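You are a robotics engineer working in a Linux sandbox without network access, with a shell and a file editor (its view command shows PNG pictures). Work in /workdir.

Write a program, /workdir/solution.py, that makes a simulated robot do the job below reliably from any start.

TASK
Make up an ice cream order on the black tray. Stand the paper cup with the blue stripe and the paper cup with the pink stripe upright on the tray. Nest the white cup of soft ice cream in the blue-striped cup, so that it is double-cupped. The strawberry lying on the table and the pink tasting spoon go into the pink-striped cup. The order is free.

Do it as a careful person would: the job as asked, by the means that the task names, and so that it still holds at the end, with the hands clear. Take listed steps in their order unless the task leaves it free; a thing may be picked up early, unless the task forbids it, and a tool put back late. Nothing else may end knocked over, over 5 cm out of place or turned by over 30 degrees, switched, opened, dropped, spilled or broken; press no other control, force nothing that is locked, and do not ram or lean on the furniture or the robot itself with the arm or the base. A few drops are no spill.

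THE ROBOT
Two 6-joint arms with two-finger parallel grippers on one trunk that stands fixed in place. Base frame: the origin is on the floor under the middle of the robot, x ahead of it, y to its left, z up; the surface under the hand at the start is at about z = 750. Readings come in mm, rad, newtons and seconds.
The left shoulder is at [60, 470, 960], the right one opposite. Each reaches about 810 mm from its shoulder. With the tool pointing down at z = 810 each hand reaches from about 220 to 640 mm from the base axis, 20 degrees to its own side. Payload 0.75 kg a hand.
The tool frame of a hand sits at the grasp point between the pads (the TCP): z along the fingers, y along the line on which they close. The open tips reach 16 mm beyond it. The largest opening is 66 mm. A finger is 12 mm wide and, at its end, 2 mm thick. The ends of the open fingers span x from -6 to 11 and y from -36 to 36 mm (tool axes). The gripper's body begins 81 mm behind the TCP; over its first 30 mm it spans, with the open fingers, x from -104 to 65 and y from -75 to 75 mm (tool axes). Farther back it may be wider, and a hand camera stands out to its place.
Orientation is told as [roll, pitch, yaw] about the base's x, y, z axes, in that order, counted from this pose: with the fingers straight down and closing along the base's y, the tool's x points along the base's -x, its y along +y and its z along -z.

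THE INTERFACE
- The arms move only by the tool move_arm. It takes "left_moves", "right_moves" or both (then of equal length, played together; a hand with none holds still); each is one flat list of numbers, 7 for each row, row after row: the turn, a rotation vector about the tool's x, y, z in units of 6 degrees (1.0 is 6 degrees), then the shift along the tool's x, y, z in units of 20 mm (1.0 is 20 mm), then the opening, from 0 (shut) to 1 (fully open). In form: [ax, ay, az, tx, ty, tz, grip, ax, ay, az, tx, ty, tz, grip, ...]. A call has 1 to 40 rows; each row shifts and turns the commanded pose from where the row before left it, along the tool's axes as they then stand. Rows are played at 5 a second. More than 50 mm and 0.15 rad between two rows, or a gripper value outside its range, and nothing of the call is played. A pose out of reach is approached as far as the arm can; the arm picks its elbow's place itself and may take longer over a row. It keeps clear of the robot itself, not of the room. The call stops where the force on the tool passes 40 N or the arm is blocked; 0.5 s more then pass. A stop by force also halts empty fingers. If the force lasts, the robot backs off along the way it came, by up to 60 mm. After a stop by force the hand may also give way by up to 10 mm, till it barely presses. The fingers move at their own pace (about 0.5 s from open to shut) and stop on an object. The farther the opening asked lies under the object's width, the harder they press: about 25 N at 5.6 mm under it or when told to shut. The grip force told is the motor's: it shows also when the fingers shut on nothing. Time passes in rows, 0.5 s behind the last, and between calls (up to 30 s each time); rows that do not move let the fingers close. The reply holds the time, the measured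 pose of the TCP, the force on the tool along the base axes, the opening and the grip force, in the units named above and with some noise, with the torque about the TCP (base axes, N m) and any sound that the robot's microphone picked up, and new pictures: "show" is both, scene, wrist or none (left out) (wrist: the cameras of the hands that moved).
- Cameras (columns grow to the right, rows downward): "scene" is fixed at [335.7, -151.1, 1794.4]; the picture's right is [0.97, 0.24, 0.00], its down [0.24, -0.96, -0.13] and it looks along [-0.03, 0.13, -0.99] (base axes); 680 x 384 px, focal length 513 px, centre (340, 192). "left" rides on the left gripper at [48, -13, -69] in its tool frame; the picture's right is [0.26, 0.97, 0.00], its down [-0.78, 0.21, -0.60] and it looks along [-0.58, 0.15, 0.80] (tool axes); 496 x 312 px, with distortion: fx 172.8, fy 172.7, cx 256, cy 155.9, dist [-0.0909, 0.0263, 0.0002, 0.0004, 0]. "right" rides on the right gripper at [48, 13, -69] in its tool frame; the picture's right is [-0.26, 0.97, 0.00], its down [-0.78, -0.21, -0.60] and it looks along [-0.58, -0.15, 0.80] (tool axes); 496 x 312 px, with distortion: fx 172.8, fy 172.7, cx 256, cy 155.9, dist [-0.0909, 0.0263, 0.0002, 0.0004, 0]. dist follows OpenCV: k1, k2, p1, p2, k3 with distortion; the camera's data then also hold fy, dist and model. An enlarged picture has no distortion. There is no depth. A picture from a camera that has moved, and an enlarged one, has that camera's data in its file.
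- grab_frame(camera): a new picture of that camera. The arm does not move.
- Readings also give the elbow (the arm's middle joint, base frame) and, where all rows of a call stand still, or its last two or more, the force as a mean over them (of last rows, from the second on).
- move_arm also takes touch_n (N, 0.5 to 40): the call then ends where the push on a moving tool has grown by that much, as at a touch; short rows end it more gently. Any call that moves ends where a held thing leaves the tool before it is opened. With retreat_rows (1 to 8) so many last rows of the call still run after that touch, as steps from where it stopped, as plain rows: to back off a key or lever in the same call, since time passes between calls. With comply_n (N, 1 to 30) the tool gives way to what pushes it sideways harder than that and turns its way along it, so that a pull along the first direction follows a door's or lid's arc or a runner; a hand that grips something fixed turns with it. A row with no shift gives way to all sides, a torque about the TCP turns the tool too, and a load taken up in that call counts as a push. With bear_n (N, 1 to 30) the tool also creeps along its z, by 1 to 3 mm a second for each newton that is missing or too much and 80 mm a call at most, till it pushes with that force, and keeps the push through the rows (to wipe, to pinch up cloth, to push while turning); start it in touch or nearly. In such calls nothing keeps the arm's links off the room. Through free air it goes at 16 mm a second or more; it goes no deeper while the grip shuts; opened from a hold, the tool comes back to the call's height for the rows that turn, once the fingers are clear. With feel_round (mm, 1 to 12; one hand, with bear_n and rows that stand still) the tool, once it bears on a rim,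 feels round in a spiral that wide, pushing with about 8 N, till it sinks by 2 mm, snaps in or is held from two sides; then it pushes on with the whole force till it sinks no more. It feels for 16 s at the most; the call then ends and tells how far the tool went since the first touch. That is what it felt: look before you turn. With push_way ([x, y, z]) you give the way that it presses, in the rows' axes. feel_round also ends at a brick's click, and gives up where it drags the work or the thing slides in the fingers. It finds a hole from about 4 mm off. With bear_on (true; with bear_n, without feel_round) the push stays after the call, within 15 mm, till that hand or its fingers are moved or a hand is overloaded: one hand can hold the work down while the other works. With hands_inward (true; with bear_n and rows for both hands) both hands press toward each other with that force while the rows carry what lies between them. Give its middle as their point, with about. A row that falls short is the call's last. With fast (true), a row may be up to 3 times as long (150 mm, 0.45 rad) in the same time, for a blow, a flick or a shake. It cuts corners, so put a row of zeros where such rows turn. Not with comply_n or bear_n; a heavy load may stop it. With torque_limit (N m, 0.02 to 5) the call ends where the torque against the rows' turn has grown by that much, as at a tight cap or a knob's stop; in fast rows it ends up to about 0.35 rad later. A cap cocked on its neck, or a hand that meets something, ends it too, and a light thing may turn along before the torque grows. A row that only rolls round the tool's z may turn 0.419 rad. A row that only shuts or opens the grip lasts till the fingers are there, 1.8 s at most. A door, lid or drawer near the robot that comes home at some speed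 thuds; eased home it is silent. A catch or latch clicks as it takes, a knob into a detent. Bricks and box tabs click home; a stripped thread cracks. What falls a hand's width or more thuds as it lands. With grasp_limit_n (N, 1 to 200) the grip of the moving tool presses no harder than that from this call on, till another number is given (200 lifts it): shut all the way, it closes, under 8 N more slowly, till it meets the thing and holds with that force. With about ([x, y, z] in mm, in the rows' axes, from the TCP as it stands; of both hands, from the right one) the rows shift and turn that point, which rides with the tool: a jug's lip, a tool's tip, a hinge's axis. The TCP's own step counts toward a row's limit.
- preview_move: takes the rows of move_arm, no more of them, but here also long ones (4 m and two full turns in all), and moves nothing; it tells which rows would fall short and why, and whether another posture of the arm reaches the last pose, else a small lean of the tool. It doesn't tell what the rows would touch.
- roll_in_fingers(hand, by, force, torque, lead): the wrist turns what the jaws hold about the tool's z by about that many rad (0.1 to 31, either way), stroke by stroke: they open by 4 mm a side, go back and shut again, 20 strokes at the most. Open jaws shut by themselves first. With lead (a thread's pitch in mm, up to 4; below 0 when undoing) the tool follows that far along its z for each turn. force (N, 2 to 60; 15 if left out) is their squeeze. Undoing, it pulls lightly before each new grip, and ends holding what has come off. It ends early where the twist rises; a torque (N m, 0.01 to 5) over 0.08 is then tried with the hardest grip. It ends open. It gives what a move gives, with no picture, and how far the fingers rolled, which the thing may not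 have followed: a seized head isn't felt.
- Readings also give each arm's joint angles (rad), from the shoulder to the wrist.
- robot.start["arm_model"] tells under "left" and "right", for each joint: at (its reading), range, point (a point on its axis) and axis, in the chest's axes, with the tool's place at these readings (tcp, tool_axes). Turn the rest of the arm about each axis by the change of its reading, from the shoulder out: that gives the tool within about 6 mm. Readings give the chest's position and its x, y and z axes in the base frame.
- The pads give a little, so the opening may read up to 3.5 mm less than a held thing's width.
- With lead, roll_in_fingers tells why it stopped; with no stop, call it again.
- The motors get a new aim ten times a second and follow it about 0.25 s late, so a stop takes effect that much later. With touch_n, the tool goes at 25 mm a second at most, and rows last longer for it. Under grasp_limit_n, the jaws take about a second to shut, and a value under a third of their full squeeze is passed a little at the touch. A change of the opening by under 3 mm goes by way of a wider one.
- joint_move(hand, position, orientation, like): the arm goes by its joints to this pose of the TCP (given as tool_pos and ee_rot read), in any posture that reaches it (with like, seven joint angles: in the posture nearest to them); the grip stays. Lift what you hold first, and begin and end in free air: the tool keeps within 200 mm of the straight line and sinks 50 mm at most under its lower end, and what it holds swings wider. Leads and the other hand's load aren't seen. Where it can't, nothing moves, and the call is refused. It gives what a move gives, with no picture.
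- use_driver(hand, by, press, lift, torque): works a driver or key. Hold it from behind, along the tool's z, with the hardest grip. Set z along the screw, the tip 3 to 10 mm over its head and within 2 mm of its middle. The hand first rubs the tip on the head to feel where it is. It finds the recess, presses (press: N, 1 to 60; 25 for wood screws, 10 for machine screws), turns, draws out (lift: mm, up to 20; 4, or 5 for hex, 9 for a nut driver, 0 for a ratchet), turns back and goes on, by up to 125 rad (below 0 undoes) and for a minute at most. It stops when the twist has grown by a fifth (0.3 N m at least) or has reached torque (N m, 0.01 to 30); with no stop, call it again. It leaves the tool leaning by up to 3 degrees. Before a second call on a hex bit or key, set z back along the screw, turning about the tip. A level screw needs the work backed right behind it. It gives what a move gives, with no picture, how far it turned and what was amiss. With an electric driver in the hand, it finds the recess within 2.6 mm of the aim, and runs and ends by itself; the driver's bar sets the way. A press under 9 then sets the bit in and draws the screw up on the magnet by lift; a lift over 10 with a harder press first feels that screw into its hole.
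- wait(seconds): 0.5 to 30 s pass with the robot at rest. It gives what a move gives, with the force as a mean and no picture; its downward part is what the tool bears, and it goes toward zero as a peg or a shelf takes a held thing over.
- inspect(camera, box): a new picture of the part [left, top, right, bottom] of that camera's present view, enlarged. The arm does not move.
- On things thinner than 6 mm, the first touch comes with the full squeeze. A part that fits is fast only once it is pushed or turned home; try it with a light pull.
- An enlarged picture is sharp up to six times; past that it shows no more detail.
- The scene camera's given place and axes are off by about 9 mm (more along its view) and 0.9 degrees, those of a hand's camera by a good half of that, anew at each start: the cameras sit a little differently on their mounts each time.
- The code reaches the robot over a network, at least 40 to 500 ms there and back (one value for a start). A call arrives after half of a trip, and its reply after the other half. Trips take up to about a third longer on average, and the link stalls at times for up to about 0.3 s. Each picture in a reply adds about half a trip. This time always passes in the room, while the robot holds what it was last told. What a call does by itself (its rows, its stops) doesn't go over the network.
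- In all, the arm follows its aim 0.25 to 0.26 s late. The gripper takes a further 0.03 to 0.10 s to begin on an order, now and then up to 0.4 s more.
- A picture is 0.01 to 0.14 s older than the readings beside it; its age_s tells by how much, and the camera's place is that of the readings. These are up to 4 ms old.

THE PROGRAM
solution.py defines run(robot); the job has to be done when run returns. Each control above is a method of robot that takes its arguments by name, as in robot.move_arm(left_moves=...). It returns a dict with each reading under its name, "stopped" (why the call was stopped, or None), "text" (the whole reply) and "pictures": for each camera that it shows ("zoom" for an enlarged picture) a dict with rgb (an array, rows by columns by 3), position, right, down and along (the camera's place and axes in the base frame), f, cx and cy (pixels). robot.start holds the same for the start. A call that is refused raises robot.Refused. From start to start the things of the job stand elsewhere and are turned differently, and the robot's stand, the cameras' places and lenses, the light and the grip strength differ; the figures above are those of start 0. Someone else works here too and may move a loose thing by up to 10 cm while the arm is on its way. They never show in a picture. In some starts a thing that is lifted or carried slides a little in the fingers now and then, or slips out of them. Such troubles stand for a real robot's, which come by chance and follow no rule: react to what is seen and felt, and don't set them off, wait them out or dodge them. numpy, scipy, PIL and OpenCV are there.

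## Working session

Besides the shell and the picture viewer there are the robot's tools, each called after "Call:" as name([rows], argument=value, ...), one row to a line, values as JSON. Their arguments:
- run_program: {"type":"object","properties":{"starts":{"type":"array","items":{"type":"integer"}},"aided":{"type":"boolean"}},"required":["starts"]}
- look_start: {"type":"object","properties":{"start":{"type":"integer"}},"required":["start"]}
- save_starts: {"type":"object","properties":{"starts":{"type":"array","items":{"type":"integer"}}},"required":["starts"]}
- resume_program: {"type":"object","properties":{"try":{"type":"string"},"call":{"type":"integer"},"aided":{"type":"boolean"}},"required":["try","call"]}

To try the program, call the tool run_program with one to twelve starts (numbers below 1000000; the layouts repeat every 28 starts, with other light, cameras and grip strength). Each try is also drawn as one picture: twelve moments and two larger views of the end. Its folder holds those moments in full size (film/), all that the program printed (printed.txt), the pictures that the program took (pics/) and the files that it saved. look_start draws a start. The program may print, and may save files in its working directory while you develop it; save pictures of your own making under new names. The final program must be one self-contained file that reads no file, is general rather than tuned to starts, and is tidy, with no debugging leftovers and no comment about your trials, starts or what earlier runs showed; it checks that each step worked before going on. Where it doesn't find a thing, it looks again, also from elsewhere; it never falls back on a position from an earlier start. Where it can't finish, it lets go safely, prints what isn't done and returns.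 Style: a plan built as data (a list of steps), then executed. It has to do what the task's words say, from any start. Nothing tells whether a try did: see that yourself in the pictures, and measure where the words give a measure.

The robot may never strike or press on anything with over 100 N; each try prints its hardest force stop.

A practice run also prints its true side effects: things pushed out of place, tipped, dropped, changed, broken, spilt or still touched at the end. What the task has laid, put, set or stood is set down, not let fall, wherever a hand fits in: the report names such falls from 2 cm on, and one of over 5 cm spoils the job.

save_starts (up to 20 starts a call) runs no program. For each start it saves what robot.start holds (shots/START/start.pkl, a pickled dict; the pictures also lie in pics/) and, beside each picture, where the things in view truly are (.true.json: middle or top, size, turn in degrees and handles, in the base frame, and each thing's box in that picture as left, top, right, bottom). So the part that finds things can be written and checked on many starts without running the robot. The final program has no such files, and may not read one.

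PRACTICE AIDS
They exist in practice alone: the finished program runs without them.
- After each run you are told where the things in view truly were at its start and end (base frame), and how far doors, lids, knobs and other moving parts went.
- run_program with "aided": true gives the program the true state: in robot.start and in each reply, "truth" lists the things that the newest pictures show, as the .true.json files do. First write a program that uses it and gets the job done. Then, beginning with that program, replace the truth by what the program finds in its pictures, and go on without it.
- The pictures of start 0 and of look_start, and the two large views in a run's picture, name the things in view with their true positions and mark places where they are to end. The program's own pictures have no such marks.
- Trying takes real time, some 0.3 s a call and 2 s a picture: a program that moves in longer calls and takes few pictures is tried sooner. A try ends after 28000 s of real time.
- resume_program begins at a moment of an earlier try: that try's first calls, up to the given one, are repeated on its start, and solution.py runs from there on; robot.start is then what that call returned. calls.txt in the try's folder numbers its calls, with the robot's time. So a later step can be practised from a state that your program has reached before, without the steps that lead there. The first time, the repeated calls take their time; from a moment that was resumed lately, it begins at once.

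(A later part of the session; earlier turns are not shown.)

```bash
cd /workdir && cat src/i_work.py
```

```text
# Poses for the left hand, mirrored for the right: x, y, z and the heading in which its camera looks.
PARKED = (300, 500, 1050, -0.3)
OVERLOOKS = [(270, 300, 960, -0.65), (470, 260, 970, -0.5), (300, 130, 970, 0.3), (330, 400, 970, 0.2)]
MOVED, MOVED_AT_MOST = 8.0, 100.0


def mirrored(side, station):
    x, y, z, heading = station
    return np.array([x, -SIGN[side] * y, z]), tool_axes(-SIGN[side] * heading, 0)


class Worker:
    """Looks over the table and carries out steps, one arm at a time, with the other one parked."""

    def __init__(self, robot):
        self.robot, self.world, self.stripe_offset = robot, World(), None
        self.arms = {side: Arm(robot, side) for side in SIGN}
        self.busy = self.way_back = self.overview = None

    def travel(self, arm, tcp, axes):
        path = route(self.world, arm, tcp, axes)
        if path is None:
            raise Trouble(f"the {arm.side} arm finds no free way to {np.round(tcp)}")
        arm.follow(path)

    def take_turn(self, arm):
        """Parks every arm but this one."""
        for other in self.arms.values():
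            if other.command is None:
                other.jump(*mirrored(other.side, PARKED))
            elif other is self.busy and other is not arm:
                self.travel(other, *mirrored(other.side, PARKED))
        self.busy = arm

    def scene(self):
        """A picture from the scene camera, with its true pose and without the parts that an arm hides."""
        self.overview = view = View(self.robot.grab_frame(camera="scene")["pictures"]["scene"])
        for arm in self.arms.values():
            for body in arm.bodies():
                view.usable[view.covered_by(body)] = 0
        offset = level_by_stripes(view, np.array([500.0, 0]), np.array([350, 600]), 0.015, 10)
        if self.stripe_offset is None:
            self.stripe_offset = offset
        elif offset is not None:
            view.place[0] += stripe_slip(self.stripe_offset - offset)
        return view

    def enlarged(self, point):
        """The scene camera's view of a point and its surroundings, five times as large."""
        view = self.overview
        size = np.array(view.rgb.shape[1::-1])
        corner = np.clip(view.pixels(point) - size / 10, 0, size * 0.8)
        zoom = View(self.robot.inspect(camera="scene", box=np.append(corner, corner + size / 5).astype(int).tolist())["pictures"]["zoom"])
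        zoom.place, zoom.axes = view.place, view.axes
        return zoom

    def look_at(self, arm, thing, tcp, axes, slant=None):
        """Finds a thing anew with the hand camera, from near a pose and else from farther off. Till then
        the hand keeps clear of wherever the thing may have been moved to."""
        for distance in (130, 230, 320):
            thing.leeway = MOVED_AT_MOST * (thing.holder is self.world["table"] or not arm.held and isinstance(thing, Cup))
            pose = vantage(self.world, arm, thing, tcp, axes, slant or thing.slant, distance)
            path = pose and route(self.world, arm, pose.tcp, pose.axes)
            thing.leeway = 0.0
            if path is not None:
                arm.follow(path)
                if thing.sight(arm.look(self.stripe_offset), self.world, thing.place, MOVED_AT_MOST + 15):
                    return True
        return False

    def glance(self, but):
        """Notes from the scene camera where the things on the table are now."""
        view, world = self.scene(), self.world
        for thing in world.values():
            if thing.place is not None and thing is not but and thing.holder is world["table"]:
                thing.sight(view, world, thing.place, MOVED_AT_MOST + 15)

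    def align(self, arm, view):
        """Brings the arm's y, which the stripes don't tell, into line with that of the cups already found."""
        for kind in ("empty", "full"):
            misses = [cup.place[1] - foot[1] for cup in self.world.cups() if cup.kind == kind and view.grain(cup.place) < 4.5
                      for foot, _ in cup.sightings(view, cup.place, 22, cup.place[2])[:1] if abs(cup.place[0] - foot[0]) < 8]
            if misses:
                arm.shift[1] += np.median(misses)
                view.place[1] += np.median(misses)
                return

    def survey(self):
        """Finds all things afresh: with the scene camera, then with the hand cameras from more and more places."""
        self.take_turn(None)
        self.world = world = World()
        view = self.scene()
        world.take_in(view)
        berry = world["strawberry"]
        if berry.place is not None and not isinstance(berry.holder, Cup):
            berry.sight(self.enlarged(berry.place), world, berry.place, 30)
        for number, station in enumerate(OVERLOOKS):
            for arm in self.arms.values():
                if world.missing() or not arm.sightings:
                    self.take_turn(arm)
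                    self.travel(arm, *mirrored(arm.side, station))
                    view = arm.look(self.stripe_offset)
                    self.align(arm, view)
                    if number:
                        world.take_in(view)
                    self.look_closer(arm, view, 650 if number else 480)

    def look_closer(self, arm, view, farthest):
        """Tells the cups on this arm's side apart by their stripes, and looks into the pink one."""
        world = self.world
        cups = [cup for cup in [*world.other_cups, world["white cup"]]
                if cup.place is not None and 0 <= -SIGN[arm.side] * cup.place[1] < farthest]
        for cup in sorted(cups, key=lambda cup: (isinstance(cup, IceCream), abs(cup.place[1]))):
            if world["blue cup"].place is None or world["pink cup"].place is None and cup.kind == "empty":
                if not (view.grain(cup.place) < 2.5 and cup.sight(view, world, cup.place, 20) and cup.colour):
                    self.look_at(arm, cup, *arm.pose, slant=(40, 56))
                world.name_cups()
        pink = world["pink cup"]
        if pink.place is not None and world.missing(Loose):
            view = self.enlarged(pink.place + 50 * UP)
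            for thing in world.missing(Loose):
                thing.sight(view, world, pink.place, 300)
        if pink.place is not None and world.missing(Loose) and SIGN[arm.side] * pink.place[1] < 60:
            if self.look_at(arm, pink, *arm.pose, slant=(0, 24)):
                view = arm.look(self.stripe_offset)
                for thing in world.missing(Loose):
                    thing.sight(view, world, pink.place, 300)

    def in_place(self, arm, thing):
        """Takes a last look at a thing, from where the hand is about to go in."""
        if isinstance(thing, Tray):
            place = thing.place
            seen = thing.sight(self.scene(), self.world, place, 0)
            if np.linalg.norm(thing.place - place) > 3 * MOVED:
                raise Trouble("the tray is no longer where it was")
            return seen and np.linalg.norm(thing.place - place) < 1.5 * MOVED
        return thing is self.world["table"] or thing.shows_in_place(arm.look(self.stripe_offset))

    def close_in(self, arm, thing, choose):
        """Goes in to the pose at a thing that `choose` finds best. It looks on the way, chooses anew if its load
        has slid, and goes back to look again if the last look doesn't show the thing in its place."""
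        def choice():
            result = choose()
            if result.cost == np.inf:
                raise Trouble(f"the {arm.side} hand can't get at the {thing.name}")
            return result, result.pose

        for attempt in range(4):
            before, holder, unmoved = thing.place, thing.holder, False
            if isinstance(thing, (Cup, Loose)):
                _, pose = choice()
                if not (self.look_at(arm, thing, pose.tcp + pose.way_in, pose.axes) and thing.holder is holder):
                    raise Trouble(f"the {thing.name} is no longer where it was")
                unmoved = attempt and np.linalg.norm(thing.place - before) < MOVED
            for _ in range(3):
                (best, pose), grip = choice(), arm.grip
                self.travel(arm, pose.tcp + pose.way_in, pose.axes)
                arm.settle(pose.tcp + pose.way_in, pose.axes, 3, 2)
                self.check_hold(arm)
                if arm.grip is grip:
                    break
            aimed_at = thing.place
            if self.in_place(arm, thing) or unmoved:
                pose = pose._replace(tcp=pose.tcp + thing.place - aimed_at)
                self.way_back = pose.tcp + pose.way_in, pose.axes
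                arm.settle(*self.way_back, 3, 2)
                arm.line(pose.tcp, pose.axes, 9)
                arm.settle(pose.tcp, pose.axes, 1.5, 3)
                return best._replace(pose=pose)
        raise Trouble(f"the {thing.name} can't be seen in its place")

    def go_out(self, arm, pose):
        self.way_back = pose.tcp + pose.way_out, pose.axes
        arm.line(*self.way_back, 10)
        arm.settle(*self.way_back, 6, 2)
        self.way_back = None

    def carry_out(self, step):
        world, arm = self.world, self.arms[step.side]
        thing, target = world[step.thing], world[step.target]
        self.take_turn(arm)
        arm.free_width = thing.open_width
        arm.open_to(thing.open_width)
        pick = self.close_in(arm, thing, lambda: best_pick(world, arm, step, 0.7))
        thing.grasp(arm, pick.grip)
        arm.held, arm.grip = thing, pick.grip
        self.go_out(arm, pick.pose)
        self.check_hold(arm)
        self.glance(but=thing)
        placing = self.put_down(arm, step)
        world.note_move(thing, target, arm.grip, pick.pose, placing)
        if not (self.look_at(arm, thing, *arm.pose) and thing.holder is target):
            raise Trouble(f"the {thing.name} didn't end up where it should")

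    def check_hold(self, arm):
        if arm.held and not arm.holds():
            raise Trouble(f"the {arm.held.name} isn't in the {arm.side} hand")

    def put_down(self, arm, step):
        thing, target = arm.held, self.world[step.target]
        arm.free_width = thing.width_to_let_go(arm.opening, target)
        pose = self.close_in(arm, target, lambda: best_placing(self.world, arm, step, arm.grip, 0.7)).pose
        arm.held = None
        arm.open_to(arm.free_width)
        loose = pose._replace(tcp=pose.tcp + thing.loosening(arm.grip))
        arm.settle(loose.tcp, loose.axes, 3, 3)
        self.go_out(arm, loose)
        return pose

    def set_aside(self, arm):
        """Backs out, and sets down on the table what the hand still holds."""
        if arm.held and not arm.holds():
            arm.held = None
        if not arm.held:
            arm.open_to(arm.free_width)
        if self.way_back:
            way_back, self.way_back = self.way_back, None
            arm.line(*way_back, 10)
        if arm.held:
            for spot in free_spots(self.world, arm.held, arm.pose[0]):
                step = Step(arm.side, arm.held.name, "table", spot)
                if best_placing(self.world, arm, step, arm.grip).cost < 8:
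                    self.put_down(arm, step)
                    break

    def let_go(self):
        """After trouble: frees the hand and raises it clear."""
        arm = self.busy
        for _ in range(3 if arm else 0):
            try:
                self.set_aside(arm)
                tcp, axes = arm.pose
                return arm.line(np.append(tcp[:2], max(tcp[2], TABLE + 150)), axes, 15)
            except Trouble as trouble:
                print(f"While letting go: {trouble}.")


def run(robot):
    worker, failures = Worker(robot), Counter()
    for _ in range(12):
        step = None
        try:
            worker.survey()
            plan = build_plan(worker.world, worker.arms, [job for job in jobs_left(worker.world) if failures[job] < 4])
            if not plan:
                break
            for step in plan:
                worker.carry_out(step)
        except Trouble as trouble:
            print(f"Trying again: {trouble}.")
            failures[step and step.thing] += 1
            worker.let_go()
    worker.take_turn(None)
    for job in jobs_left(worker.world):
        print(f"Not done: the {job} is not in its place ({JOBS[job]}).")
```

```bash
cd /workdir && cat src/h_plan.py src/g_things.py
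```

```text
JOINTS_LOW = np.array([-2.2, -1.7, 0.55, -2.95, 0.2, -2.95])
JOINTS_HIGH = np.array([2.2, 1.17, 2.8, 2.95, 2.1, 2.95])
FLAT_THINGS = Block(0, 0, 0, 2000, 2000, 0, CLUTTER)


def fixtures(arm):
    """The plate that the arms stand on, and their feet."""
    x, y, _ = arm.shift
    return [Block(x - 100, y, 0, 276, 620, 0, 837)] + [Block(*(shoulder[:2] + [x, y]), 0, 0, 0, radius, top)
                                                       for shoulder in SHOULDER.values() for radius, top in ((105, 880), (70, 1040))]


def clearance(points, blocks):
    """The least distance, up to 60 mm, from each set of points (..., M, 3) to the blocks."""
    least = np.full(points.shape[:-2], 60.0)
    low, high = points.reshape(-1, 3).min(0) - 60, points.reshape(-1, 3).max(0) + 60
    for block in blocks:
        size = np.hypot(block.half_x, block.half_y) + block.radius
        if block.top > low[2] and (block[:2] > low[:2] - size).all() and (block[:2] < high[:2] + size).all():
            flat = np.abs((points[..., :2] - block[:2]) @ about_z(block.yaw)[:2, :2]) - (block.half_x, block.half_y)
            beside = np.hypot(*np.moveaxis(np.maximum(flat, 0), -1, 0)) + np.minimum(flat.max(-1), 0) - block.radius
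            above = points[..., 2] - block.top
            distance = np.where(np.minimum(beside, above) > 0, np.hypot(beside, above), np.maximum(beside, above))
            least = np.minimum(least, distance.min(-1))
    return least


def posture_cost(q):
    """Grows toward the joints' ends and toward full stretch; infinite beyond them."""
    margin = np.minimum(q - JOINTS_LOW, JOINTS_HIGH - q)
    cost = (np.maximum(1 - margin[..., 3:] / 0.3, 0) ** 2).sum(-1) + (np.maximum(stretch(q) - 515, 0) / 30) ** 2
    return np.where((margin > 0).all(-1) & (stretch(q) < 589), cost + 0.1 * np.abs(q[..., 3]), np.inf)


def pose_costs(world, arm, poses, width, moving=None, near=None, load=np.zeros((0, 3)), slack=0.0):
    """What speaks against each pose and its ways in and out: the posture, and how close the hand comes to
    things. Fingers and load may come close to the things in `near`, and then to the table as well. Poses
    that are worse than the best by more than `slack` may be left infinite."""
    stops = poses.tcp + np.array([0 * poses.tcp, poses.way_in, poses.way_out])
    costs = poses.cost + posture_cost(arm.joints(stops, poses.axes)).max(0)
    fingers = finger_points(width).reshape(-1, 3)
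    everything = world.blocks([moving]) + fixtures(arm) + [FLAT_THINGS]
    others = everything if near is None else world.blocks([moving, *near]) + fixtures(arm)
    result = np.full(len(costs), np.inf)
    order = np.argsort(costs)[:np.isfinite(costs).sum()]
    for part in (order[k:k + 16] for k in range(0, len(order), 16)):
        if costs[part[0]] > result.min() + slack:
            break
        at, axes = stops[:, part], poses.axes[part]
        room = np.minimum(clearance(carried(HAND_BODY, at, axes), everything), clearance(carried(fingers, at, axes), others)).min(0)
        if len(load):
            room = np.minimum(room, clearance(carried(load, at[:2], axes), others).min(0))
        result[part] = np.where(room > 5, costs[part] + (np.maximum(26 - room, 0) / 10) ** 2, np.inf)
    return result


def from_here(arm, poses, weight):
    """The poses, each dearer by how far the joints have to turn to get there."""
    turning = np.abs(arm.joints(poses.tcp, poses.axes) - arm.q).max(-1)
    return poses._replace(cost=poses.cost + weight * np.nan_to_num(turning))


def way_through(arm, corners, goal):
    """Poses along five corners, one a row. The tool turns between the second and the fourth as its joints
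    would, except that a cup stays upright, and it is drawn in where the arm would be too stretched."""
    spin = 1.3 * max(angle_between(arm.pose[1], forward(arm.side, goal, arm.lean)[1]), np.abs(goal - arm.q)[3:].max())
    corners = np.column_stack([corners, [0, 0, 0.5, 1, 1]])
    rows = []
    for a, b in zip(corners, corners[1:]):
        count = max(np.linalg.norm(b[:3] - a[:3]) / (15 if arm.held else 24), (b[3] - a[3]) * spin / 0.12)
        rows += list(np.linspace(a, b, int(count) + 2)[int(a[3] == 0.5 or count < 0.5):])
    tcp, share = np.split(np.array(rows), [3], axis=1)
    axes = forward(arm.side, arm.q + share * (goal - arm.q), arm.lean)[1]
    if isinstance(arm.held, Cup):
        axes = turn(turning_onto(axes @ arm.grip.axes[2], UP)) @ axes
    wrist = tcp - arm.shift - HAND * axes[..., 2] - SHOULDER[arm.side]
    allowed = np.sqrt(np.maximum(max(545, stretch(arm.q), stretch(goal)) ** 2 - wrist[:, 2:] ** 2, 0))
    tcp[:, :2] -= wrist[:, :2] * np.maximum(1 - allowed / np.linalg.norm(wrist[:, :2], axis=1, keepdims=True), 0)
    return tcp, axes


def route(world, arm, tcp, axes):
    """Joint angles, one a row, of a way to a pose that keeps clear of everything: low with something in
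    the hand, so that it can't fall far, and over everything with an empty hand. None if there is no way."""
    here, goal = arm.pose[0], arm.joints(tcp, axes)
    points = np.vstack([HAND_BODY, *finger_points(arm.opening), arm.load()])
    blocks = world.blocks([arm.held]) + fixtures(arm) + [FLAT_THINGS]
    distance, (low, high) = np.linalg.norm((tcp - here)[:2]), sorted((here[2], tcp[2]))
    aside = np.cross(UP, tcp - here) / max(distance, 1)
    liked = low if arm.held else (low + high) / 2 if distance < 130 else max((low + high) / 2, TABLE + 160)
    options = [(height, swerve) for height in {low, liked, *(high + np.array([0, 15, 35, 60, 90, 125, 165]))}
               for swerve in (0, -40, 40, -90, 90, -150, 150)] * bool(np.isfinite(goal).all())
    best = -12, None
    for height, swerve in sorted(options, key=lambda option: abs(option[0] - liked) * (4 if arm.held else 2) + abs(option[1])):
        rise = height if height >= high else low
        corners = [here, [*here[:2], max(here[2], rise)], np.append((here + tcp)[:2] / 2, height) + swerve * aside,
                   [*tcp[:2], max(tcp[2], rise)], tcp]
        if not arm.held and height < high and distance >= 130:
            corners[1][2], corners[3][2] = max(here[2], height), max(tcp[2], height)
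        way = way_through(arm, np.array(corners), goal)
        q = arm.joints(*way)
        if (q > JOINTS_LOW - 0.08).all() and (q < JOINTS_HIGH + 0.04).all() and np.abs(np.diff(q, axis=0)).max() < 0.3:
            room = clearance(carried(points, *way), blocks)
            needed = [room[k] - 3 + 0.12 * np.linalg.norm(way[0] - way[0][k], axis=1) for k in (0, -1)]
            spare = (room - np.minimum(np.min(needed, 0), 19)).min()
            if spare >= 0:
                return q
            best = max(best, (spare, q), key=lambda option: option[0])
    return best[1]


def share_shown(arm, marks, tcp, axes):
    """The share of the marks that the hand camera shows from each pose."""
    local = ((marks - tcp[:, None]) @ axes - arm.mount[0]) @ arm.mount[1]
    free = cv2.erode(arm.open_view(), np.ones((9, 9), np.uint8), borderValue=0)
    shown = cv2.remap(free, arm.camera.pixels_of_local(local).astype(np.float32), None, cv2.INTER_NEAREST)
    return (shown * (local[..., 2] > 0.3 * np.linalg.norm(local, axis=-1))).mean(1)


def vantage(world, arm, thing, tcp, axes, slant, least_distance):
    """A pose near the given one from which the hand camera sees the whole of a thing, or None."""
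    marks = thing.marks()[::2]
    slants, azimuths, distances = (a.ravel() for a in np.meshgrid(
        np.radians(np.arange(slant[0], slant[1] + 1, 8)), AROUND, least_distance + np.array([0, 35, 75, 125, 190])))
    cameras = marks.mean(0) + distances[:, None] * circle(np.sin(slants), np.cos(slants), azimuths)
    sight_lines = marks[::3, None] + np.linspace(0.1, 0.8, 8)[:, None] * (cameras[:, None, None] - marks[::3, None])
    blocks = world.blocks([thing, thing.holder, arm.held, world["tray"]]) + fixtures(arm)
    costs = distances / 150 + (np.maximum(slants - 1, 0) / 0.3) ** 2
    costs += 5 * (clearance(sight_lines, blocks) < 0).mean(1)
    options = []
    for share in [0] if isinstance(arm.held, Cup) else [0, 0.5, 1]:
        for yaw in (0, -0.5, 0.5, -1.2, 1.2):
            there = about_z(yaw) @ turn(share * turning_onto(axes[:, 2], -UP)) @ axes
            places = cameras - there @ arm.mount[0]
            hidden = 1 - share_shown(arm, marks, places, there)
            cost = costs + 15 * hidden + np.linalg.norm(places - tcp, axis=1) / 70 + 1.5 * angle_between(there, axes)
            options += [Pose(places[k], there, np.zeros(3), np.zeros(3), cost[k]) for k in np.nonzero(hidden < 0.25)[0]]
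    if options:
        costs = pose_costs(world, arm, from_here(arm, stacked(options), 0.8), arm.opening, arm.held, load=arm.load())
        return options[costs.argmin()] if costs.min() < np.inf else None


# A step of the plan: that arm moves the thing to a spot in the target's frame.
Step = namedtuple("Step", "side thing target spot")
Choice = namedtuple("Choice", "cost pose grip placing", defaults=(None, None, None))


def best_placing(world, arm, step, grip, weight=0.0):
    thing, target = world[step.thing], world[step.target]
    poses = from_here(arm, thing.placings(grip, target, step.spot), weight)
    load = (thing.body - grip.tcp) @ grip.axes
    costs = pose_costs(world, arm, poses, thing.open_width, thing, [target, target.holder], load)
    return Choice(costs.min(), chosen(poses, costs.argmin()))


def best_pick(world, arm, step, weight=0.0):
    """The cheapest way to pick a thing up from which the step can be finished."""
    thing = world[step.thing]
    numbers, poses = thing.picks()
    costs = pose_costs(world, arm, from_here(arm, poses, weight), thing.open_width, near=[thing, thing.holder], slack=5)
    best, tried = Choice(np.inf), set()
    for k in np.argsort(costs):
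        if costs[k] >= best.cost or len(tried) == 20:
            break
        if numbers[k] not in tried:
            tried.add(numbers[k])
            grip = chosen(thing.grips, numbers[k])
            placing = best_placing(world, arm, step, grip)
            if costs[k] + placing.cost < best.cost:
                best = Choice(costs[k] + placing.cost, chosen(poses, k), grip, placing.pose)
    return best


JOBS = {"spoon": "pink cup", "strawberry": "pink cup", "pink cup": "tray", "blue cup": "tray", "white cup": "blue cup"}
ASIDE = "pink cup aside"
ORDERS = [order for pink in (["spoon", "strawberry", "pink cup"], ["spoon", "pink cup", "strawberry"],
                             ["pink cup", "spoon", "strawberry"], [ASIDE, "spoon", "strawberry", "pink cup"])
          for order in (pink + ["blue cup", "white cup"], ["blue cup", "white cup"] + pink)]
TRAY_SPOTS = [np.array([along, across, 0.0]) for along in (-72, -36, 0, 36, 72) for across in (0, -26, 26)]
UNDONE = 1000.0


def jobs_left(world):
    return [name for name, target in JOBS.items() if world[name].place is None or world[name].holder is not world[target]]


def free_spots(world, thing, middle):
    """Spots on the table with room for a thing, the best first."""
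    spots = level_grid((300, -330), (541, 331), 0.0, 30.0).reshape(-1, 3)
    room = clearance(spots[:, None] + TABLE * UP + circle(RIM_RADIUS, 0.0, AROUND), world.blocks([thing]))
    costs = np.linalg.norm(spots[:, :2] - middle[:2], axis=1) - 5 * room
    return [spots[k] for k in np.argsort(costs) if room[k] > 15]


def cheapest(world, arms, steps):
    """The cheapest of some steps: its cost, a list with it, and the world after it."""
    choices = [(best_pick(world, arms[step.side], step), step) for step in steps]
    choice, step = min(choices, key=lambda pair: pair[0].cost, default=(Choice(np.inf), None))
    if choice.cost == np.inf:
        return UNDONE, [], world
    world = copy.deepcopy(world)
    world.note_move(world[step.thing], world[step.target], choice.grip, choice.pose, choice.placing)
    if isinstance(world[step.thing], Spoon) and isinstance(world[step.target], Cup):
        step = step._replace(spot=circle(1, 0, world[step.thing].yaw))
    return choice.cost, [step], world


def plan_job(world, arms, job, spots):
    """Cost, steps and outcome of one job. What no arm can do alone, one puts between the arms for the other."""
    name = "pink cup" if job == ASIDE else job
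    if world[name].place is None or world[JOBS[name]].place is None or world["white cup"].holder is world[name]:
        return UNDONE, [], world
    direct = [Step(side, name, JOBS[name], spots.get(name, NESTING * UP)) for side in arms]
    cost, steps, outcome = cheapest(world, arms, direct * (job != ASIDE))
    if steps:
        return cost, steps, outcome
    between = free_spots(world, world[name], np.array([370, 0]))[:1]
    cost, steps, outcome = cheapest(world, arms, [Step(side, name, "table", spot) for spot in between for side in arms])
    more, further, outcome = cheapest(outcome, arms, direct) if steps and job != ASIDE else (0, [], outcome)
    return (cost + more + 5, steps + further, outcome) if cost + more < UNDONE else (UNDONE, [], world)


def tray_arrangements(world, arms):
    """Pairs of spots on the tray for the two cups, those that are far apart and easy to reach first."""
    tray = world["tray"]

    def reach_cost(thing, spot):
        costs = [UNDONE]
        for grip in (chosen(thing.grips, k) for k in range(len(thing.grips.cost))):
            poses = thing.placings(grip, tray, spot)
            costs += [grip.cost + posture_cost(arm.joints(poses.tcp, poses.axes)).min() + max(SIGN[side] * thing.place[1] / 50, 0)
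                      for side, arm in arms.items()]
        return min(costs)

    def options(cup, *contents):
        if tray.place is None or cup.place is None:
            return [(0, TRAY_SPOTS[0])]
        spots = [(cup.place - tray.place) @ about_z(tray.yaw) * [1, 1, 0]] if cup.holder is tray else TRAY_SPOTS
        return [(abs(spot[1]) / 60 + sum(reach_cost(thing, spot) for thing in (cup, *contents) if thing.place is not None), spot)
                for spot in spots]

    blues = options(world["blue cup"], world["white cup"])
    pairs = [(one + other + (max(130 - np.linalg.norm(pink - blue), 0) / 20) ** 2, {"pink cup": pink, "blue cup": blue})
             for one, pink in options(world["pink cup"]) for other, blue in blues]
    return [spots for _, spots in sorted(pairs, key=lambda pair: pair[0])]


def build_plan(world, arms, jobs):
    """The list of steps that does as many of the jobs as can be done, in the easiest order."""
    plans = []
    for spots in tray_arrangements(world, arms)[:9]:
        known = {(): (0.0, [], world)}
        for rank, order in enumerate(ORDERS):
            order = tuple(job for job in order if job in jobs or job == ASIDE and "pink cup" in jobs)
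            for k, job in enumerate(order):
                if order[:k + 1] not in known:
                    cost, steps, state = known[order[:k]]
                    more, further, state = plan_job(state, arms, job, spots)
                    known[order[:k + 1]] = cost + more, steps + further, state
< truncated lines 260-380 >
...held_width, force = 24.0, 0.0, (1.0, 14), 12
    grips = wall_grips()
    body = np.vstack([circle(FOOT_RADIUS, 0.0, AROUND), circle(RIM_RADIUS, CUP_HEIGHT, AROUND)])

    def __init__(self, name, place=None, colour=None):
        super().__init__(name, place)
        self.colour, self.spoon_yaw = colour, None

    def blocks(self):
        x, y, z = self.place
        blocks = [Block(x, y, 0, 0, 0, RIM_RADIUS, z + CUP_HEIGHT)]
        if self.spoon_yaw is not None:
            blocks.append(Block(*(self.place - circle(42, 0, self.spoon_yaw))[:2], 0, 0, 0, 12, z + 104))
        return blocks

    def picks(self):
        """The fingers keep away from a spoon's handle."""
        numbers, headings = (a.ravel() for a in np.meshgrid(np.arange(len(self.grips.cost)), HEADINGS))
        grips = chosen(self.grips, numbers)
        poses = poses_for(grips, self.place, about_z(headings), None, LIFT * UP, grips.cost)
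        if self.spoon_yaw is not None:
            handle = self.place + circle(np.linspace(-14, -50, 7), np.linspace(40, 104, 7), self.spoon_yaw)
            apart = carried(finger_points(self.open_width).reshape(-1, 3), poses.tcp, poses.axes)[..., None, :] - handle
            room = np.linalg.norm(np.maximum(apart, [-np.inf, -np.inf, 0]), axis=-1).min((1, 2))
            poses = poses._replace(cost=poses.cost + np.where(room > 11, (np.maximum(24 - room, 0) / 5) ** 2, np.inf))
        return numbers, poses

    def seen_in(self, arm):
        """How the hand camera shows the cup to sit in the fingers; None if it doesn't show it there."""
        view, (tcp, axes), grip = arm.snapshot(), arm.pose, arm.grip
        attitude = axes @ grip.axes.T
        foot = tcp - attitude @ grip.tcp
        new_foot, new_attitude, score = fit_held_cup(view, foot, attitude, tips_of(grip), self.kind)
        if score < self.least_held_score:
            return None
        shift = (new_foot - foot) @ attitude
        if np.hypot(*shift[:2]) < 5 and abs(shift[2]) < 2.5 and angle_between(attitude, new_attitude) < 0.1:
            return grip
        return grip._replace(axes=new_attitude.T @ axes, tcp=(tcp - new_foot) @ new_attitude)

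    def grip_now(self, arm):
        """A cup may hang in fingers that don't squeeze it."""
        return (self.seen_in(arm) if arm.opening > self.held_width[0] else None) or super().grip_now(arm)

    def sightings(self, view, middle, reach, z, kind=None):
        return [cup for cup in find_cups(view, middle[:2], reach, z, kind or self.kind) if cup[1] > self.least_score]

    def shows_in_place(self, view):
        """A close view of a part of the cup is enough, and it refines the place."""
        foot, score = fit_cup(Edges(view, 0.9, 0.12), self.place, self.kind, 1.5)
        shown = score > 0.5 and np.linalg.norm(foot - self.place) < 7.5
        if shown:
            self.place = np.append(foot[:2], self.place[2])
        return shown

    def sight(self, view, world, middle, reach):
        if world["white cup"].holder is self:
            return world["white cup"].sight(view, world, middle, reach)
        others = [cup.place for cup in world.cups() if cup is not self]
        for within in sorted({min(reach, 20), reach}):
            for foot, _ in self.sightings(view, middle, within, world.floor_at(middle)):
                colour = stripe_colour(view, foot) or self.colour
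                if all(np.linalg.norm((foot - other)[:2]) > 55 for other in others) and self.colour in (None, colour):
                    self.stand_at(foot, world)
                    self.colour = colour
                    return True
        return False

    def stand_at(self, foot, world):
        self.place, self.holder = np.append(foot[:2], world.floor_at(foot)), world.base_at(foot)


class IceCream(Cup):
    """The white cup of soft ice cream. It is gripped from the side, just high enough for it to be nested."""
    slant, kind, least_score, least_held_score = (32, 80), "full", 0.42, 0.25
    open_width, shut_width, held_width = FULLY_OPEN, 57.0, (57, 67)
    grips = stacked([grip_at([3, 0, SIDE_GRIP_HEIGHT], tool_axes(0, np.radians(tilt)), [-48, 0, 0], cost)
                     for tilt, cost in ((35, 3.0), (45, 0.7), (55, 0.0), (63, 0.7))])

    def placings(self, grip, target, spot):
        """Where it has slid up in the fingers, these stop over the lower cup's rim."""
        too_low = max(SIDE_GRIP_HEIGHT - tips_of(grip)[2], 0) * isinstance(target, Cup)
        return super().placings(grip, target, spot + too_low * UP)

    def loosening(self, grip):
        return min(SIDE_GRIP_HEIGHT - tips_of(grip)[2], 0) * UP

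    def blocks(self):
        x, y, z = self.place
        return [Block(x, y, 0, 0, 0, RIM_RADIUS, z + 82), Block(x, y, 0, 0, 0, 22, z + 108)]

    def sight(self, view, world, middle, reach):
        floor = world.floor_at(middle)
        found = [(score, foot, False) for foot, score in self.sightings(view, middle, reach, floor)]
        found += [(score + 0.2, foot, True) for foot, score in self.sightings(view, middle, reach, floor, "double")
                  if stripe_colour(view, foot) == "blue"]
        if found:
            _, foot, nested = max(found, key=lambda cup: cup[0])
            self.stand_at(foot, world)
            if nested:
                world["blue cup"].stand_at(foot, world)
                self.place, self.holder = self.place + NESTING * UP, world["blue cup"]
        return bool(found)


class Loose(Thing):
    """A thing that lies on the table and is to go into the pink cup."""
    stalk = None

    @property
    def slant(self):
        return (0, 25) if isinstance(self.holder, Cup) else (0, 50)

    def marks(self):
        return self.holder.marks() if isinstance(self.holder, Cup) else super().marks()

    def blocks(self):
        if isinstance(self.holder, Cup):
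            return []
        half = np.abs(self.body).max(0)
        return [Block(*self.place[:2], self.yaw, half[0] - half[1], 0, half[1], self.place[2] + half[2])]

    def sight(self, view, world, middle, reach):
        mask = colour_mask(view, self.colour)
        for cup in world.cups():
            mask &= ~view.covered_by(cup.place + cup.body * [1.08, 1.08, 1])
        for place, yaw, misfit in find_shapes(view, mask, self.body, self.height, world.floor_at, self.tolerance, self.stalk):
            if misfit < 1 and (np.abs(place - middle)[:2] < reach).all():
                self.place, self.yaw, self.holder = place, yaw, world.base_at(place)
                return True
        cup = world["pink cup"]
        if cup.place is not None and area_in_cup(view, cup.place, self.colour) > self.least_area:
            self.place, self.holder = cup.place, cup
            return True
        return False

    def shows_in_place(self, view):
        inner = self.place + 0.7 * (self.marks() - self.place)
        coloured, seen = view.sample(colour_mask(view, self.colour).astype(np.float32), inner[None])
        return seen.mean() > 0.15 and coloured[seen].mean() > 0.55

    def placings(self, grip, target, spot):
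        return self.into(grip, target, spot) if isinstance(target, Cup) else super().placings(grip, target, spot)

    def width_to_let_go(self, opening, target):
        return opening + self.slack if isinstance(target, Cup) else self.open_width


class Spoon(Loose):
    """The pink tasting spoon; its x runs toward the bowl."""
    colour, height, tolerance, least_area = "pink", 3.0, 2.5, 70
    open_width, held_width, force, slack = 26.0, (3.5, 13), 15, 13
    body = np.vstack([circle(1, 0, AROUND) * [16.5, 12.5, 0] + [37.5, 0, 1], [[-54, -4.5, 0], [-54, 4.5, 0]],
                      [[x, 0, 0] for x in (-30, -10, 10)]])
    grips = stacked([grip_at([-31, 0, 4.8 * np.sin(lean) - 4.5], axes, -40 * axes[:, 2], cost + 0.1 * spin + 45 * roll ** 2)
                     for lean, cost in zip(np.radians([0, 12, 25, 35]), (0.8, 0.2, 0.0, 0.6)) for spin in (0, np.pi)
                     for roll in np.radians([0, -10, 10, -18, 18]) for axes in [turn([roll, 0, 0]) @ tool_axes(0, lean, spin)]])

    def picks(self):
        """The fingers stop short of the table, and feel for it as they shut."""
        numbers, poses = super().picks()
        short = 4 + self.open_width / 2 * np.abs(poses.axes[:, 2, 1:2])
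        return numbers, poses._replace(tcp=poses.tcp - short * poses.axes[..., 2])

    def grasp(self, arm, grip):
        arm.pinch_up([self.open_width, 14, 0], self.force)

    def sight(self, view, world, middle, reach):
        found, cup = super().sight(view, world, middle, reach), world["pink cup"]
        if found and self.holder is cup:
            yaws = np.radians(np.arange(0, 360, 4))
            handles = cup.place + circle(np.array([-27, -31, -35, -39]), np.array([60, 67, 74, 81]), yaws[:, None])
            pink = cv2.GaussianBlur(colour_mask(view, "pink").astype(np.float32), (0, 0), 1.5)
            cup.spoon_yaw = yaws[share_of(view, pink, handles).argmax()]
        return found

    def into(self, grip, cup, spot):
        """Bowl down, just over the cup's floor, with the handle about to lean on the rim. The spot tells
        which way the bowl should point, if that matters."""
        headings, leans = (a.ravel() for a in np.meshgrid(HEADINGS, np.radians([23, 32])))
        attitudes = about_z(headings) @ about_y(np.pi / 2 - leans)
        end = cup.place + circle(63 * np.tan(leans) - 27.5, 9.0, headings)
        cost = 3 * (leans - leans.min()) + 5 * (np.hypot(*spot[:2]) - circle(1, 0, headings) @ spot)
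        return poses_for(grip, end - 54 * attitudes[..., 0], attitudes, 78 * UP, cost=cost)


def berry_grips():
    """Grips about the strawberry's widest part from all sides above it, as long as both tips clear the table."""
    grips = []
    for tilt in np.radians([0, 12, 20, 26, 31, 36, 45, 55]):
        for heading in AROUND if tilt else [0]:
            along = tool_axes(heading, tilt)[:, 2]
            across = np.cross(along, [1, 0, 0]) / np.linalg.norm(along[1:])
            for twist in np.radians([0, 20, -20, 40, -40, 180, 200, 160, 220, 140]):
                axes = np.column_stack([np.cross(across, along), across, along]) @ about_z(twist)
                if abs(axes[2, 1]) < 0.46:
                    cost = 1.2 * tilt ** 2 + 7 * axes[2, 1] ** 2 + 7 * axes[0, 1] ** 2
                    grips.append(grip_at([-1, 0, 0] + 4.5 * along, axes, -45 * along, cost))
    return stacked(grips)


class Strawberry(Loose):
    """Its x runs from its tip to its stalk, and its place is the middle of its widest part."""
    colour, height, tolerance, least_area = "red", 15.0, 1.8, 90
    open_width, shut_width, held_width, force, slack = 46.0, 0.0, (22, 43), 6, 5
    body = np.vstack([circle(radius, along, AROUND)[:, [2, 0, 1]] * [1, 1, 0.9] for along, radius in (
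        (11, 8), (9, 12.5), (5, 16), (0, 17), (-8, 14.5), (-16, 9.5), (-22, 5), (-25, 1))]) @ about_y(-0.3).T
    stalk = circle(4.0, 12.0, AROUND[::3])[:, [2, 0, 1]] @ about_y(-0.3).T
    grips = berry_grips()

    def into(self, grip, cup, spot):
        """As deep as the fingers fit into the cup, with a spoon's handle between them."""
        headings, tilts, spins = (a.ravel() for a in np.meshgrid(HEADINGS, np.radians([0, 12, 22]), [0, np.pi]))
        axes = tool_axes(headings, tilts, spins)
        outline = (self.body - grip.tcp) @ grip.axes - TIPS
        off_middle = np.clip((outline[:, 0].min() + outline[:, 0].max()) / 2, -4, 4)
        depth = 9.5 - 1.1 * max(np.ptp(outline[:, 1]) - 34, 0)
        tcp = cup.place + 71 * UP + axes @ ([-off_middle, 0, depth] - TIPS)
        cost = 8 * tilts ** 2 + (0 if cup.spoon_yaw is None else 5 * np.sin(headings - cup.spoon_yaw) ** 4)
        return Pose(tcp, axes, -50 * axes[..., 2], -50 * axes[..., 2], cost)


class World(dict):
    """What is known of the things of the job, by name, and of the other cups that stand about."""

    def __init__(self):
        things = [Thing("table", TABLE * UP), Tray("tray"), Cup("pink cup", colour="pink"), Cup("blue cup", colour="blue"),
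                  IceCream("white cup"), Spoon("spoon"), Strawberry("strawberry")]
        super().__init__((thing.name, thing) for thing in things)
        self.other_cups = []

    def found(self):
        return [thing for thing in [*self.values(), *self.other_cups] if thing.place is not None]

    def missing(self, kind=Thing):
        return [thing for thing in self.values() if thing.place is None and isinstance(thing, kind)]

    def cups(self):
        return [thing for thing in self.found() if isinstance(thing, Cup)]

    def base_at(self, point):
        return self["tray"] if self["tray"].carries(np.append(point[:2], 0)) else self["table"]

    def floor_at(self, point):
        return self.base_at(point).place[2]

    def blocks(self, but=()):
        """The obstacles, without those things and what is in them."""
        cups = [thing for thing in but if isinstance(thing, Cup)]
        return [block._replace(radius=block.radius + thing.leeway) for thing in self.found()
                if thing not in but and thing.holder not in cups for block in thing.blocks()]

    def note_move(self, thing, target, grip, pick, placing):
        """Notes where a thing and what is in it are after it was carried from one pose to another."""
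        before, after = pick.axes @ grip.axes.T, placing.axes @ grip.axes.T
        place, yaw = placing.tcp - after @ grip.tcp, np.arctan2(after[1, 0], after[0, 0])
        for content in self.found():
            if content.holder is thing:
                content.place = content.place + place - thing.place
        if isinstance(thing, Cup) and thing.spoon_yaw is not None:
            thing.spoon_yaw += yaw - np.arctan2(before[1, 0], before[0, 0])
        if isinstance(thing, Spoon) and isinstance(target, Cup):
            target.spoon_yaw = yaw
        thing.place, thing.yaw, thing.holder = place, yaw, target

    def take_in(self, view):
        """Searches a whole picture for all that isn't found yet."""
        middle, reach = np.array([520.0, 0, TABLE]), 620
        if self["tray"].place is None:
            self["tray"].sight(view, self, middle, reach)
        if self["white cup"].place is None:
            self["white cup"].sight(view, self, middle, reach)
        for foot, _ in Cup("cup").sightings(view, middle, reach, TABLE):
            if all(np.linalg.norm((foot - cup.place)[:2]) > 55 for cup in self.cups()):
                self.other_cups.append(Cup("cup", colour=stripe_colour(view, foot)))
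                self.other_cups[-1].stand_at(foot, self)
        self.name_cups()
        for thing in self.missing(Loose):
            thing.sight(view, self, middle, reach)

    def name_cups(self):
        for cup in [cup for cup in self.other_cups if cup.colour]:
            named = self[cup.colour + " cup"]
            if named.place is None:
                named.stand_at(cup.place, self)
                self.other_cups.remove(cup)
```

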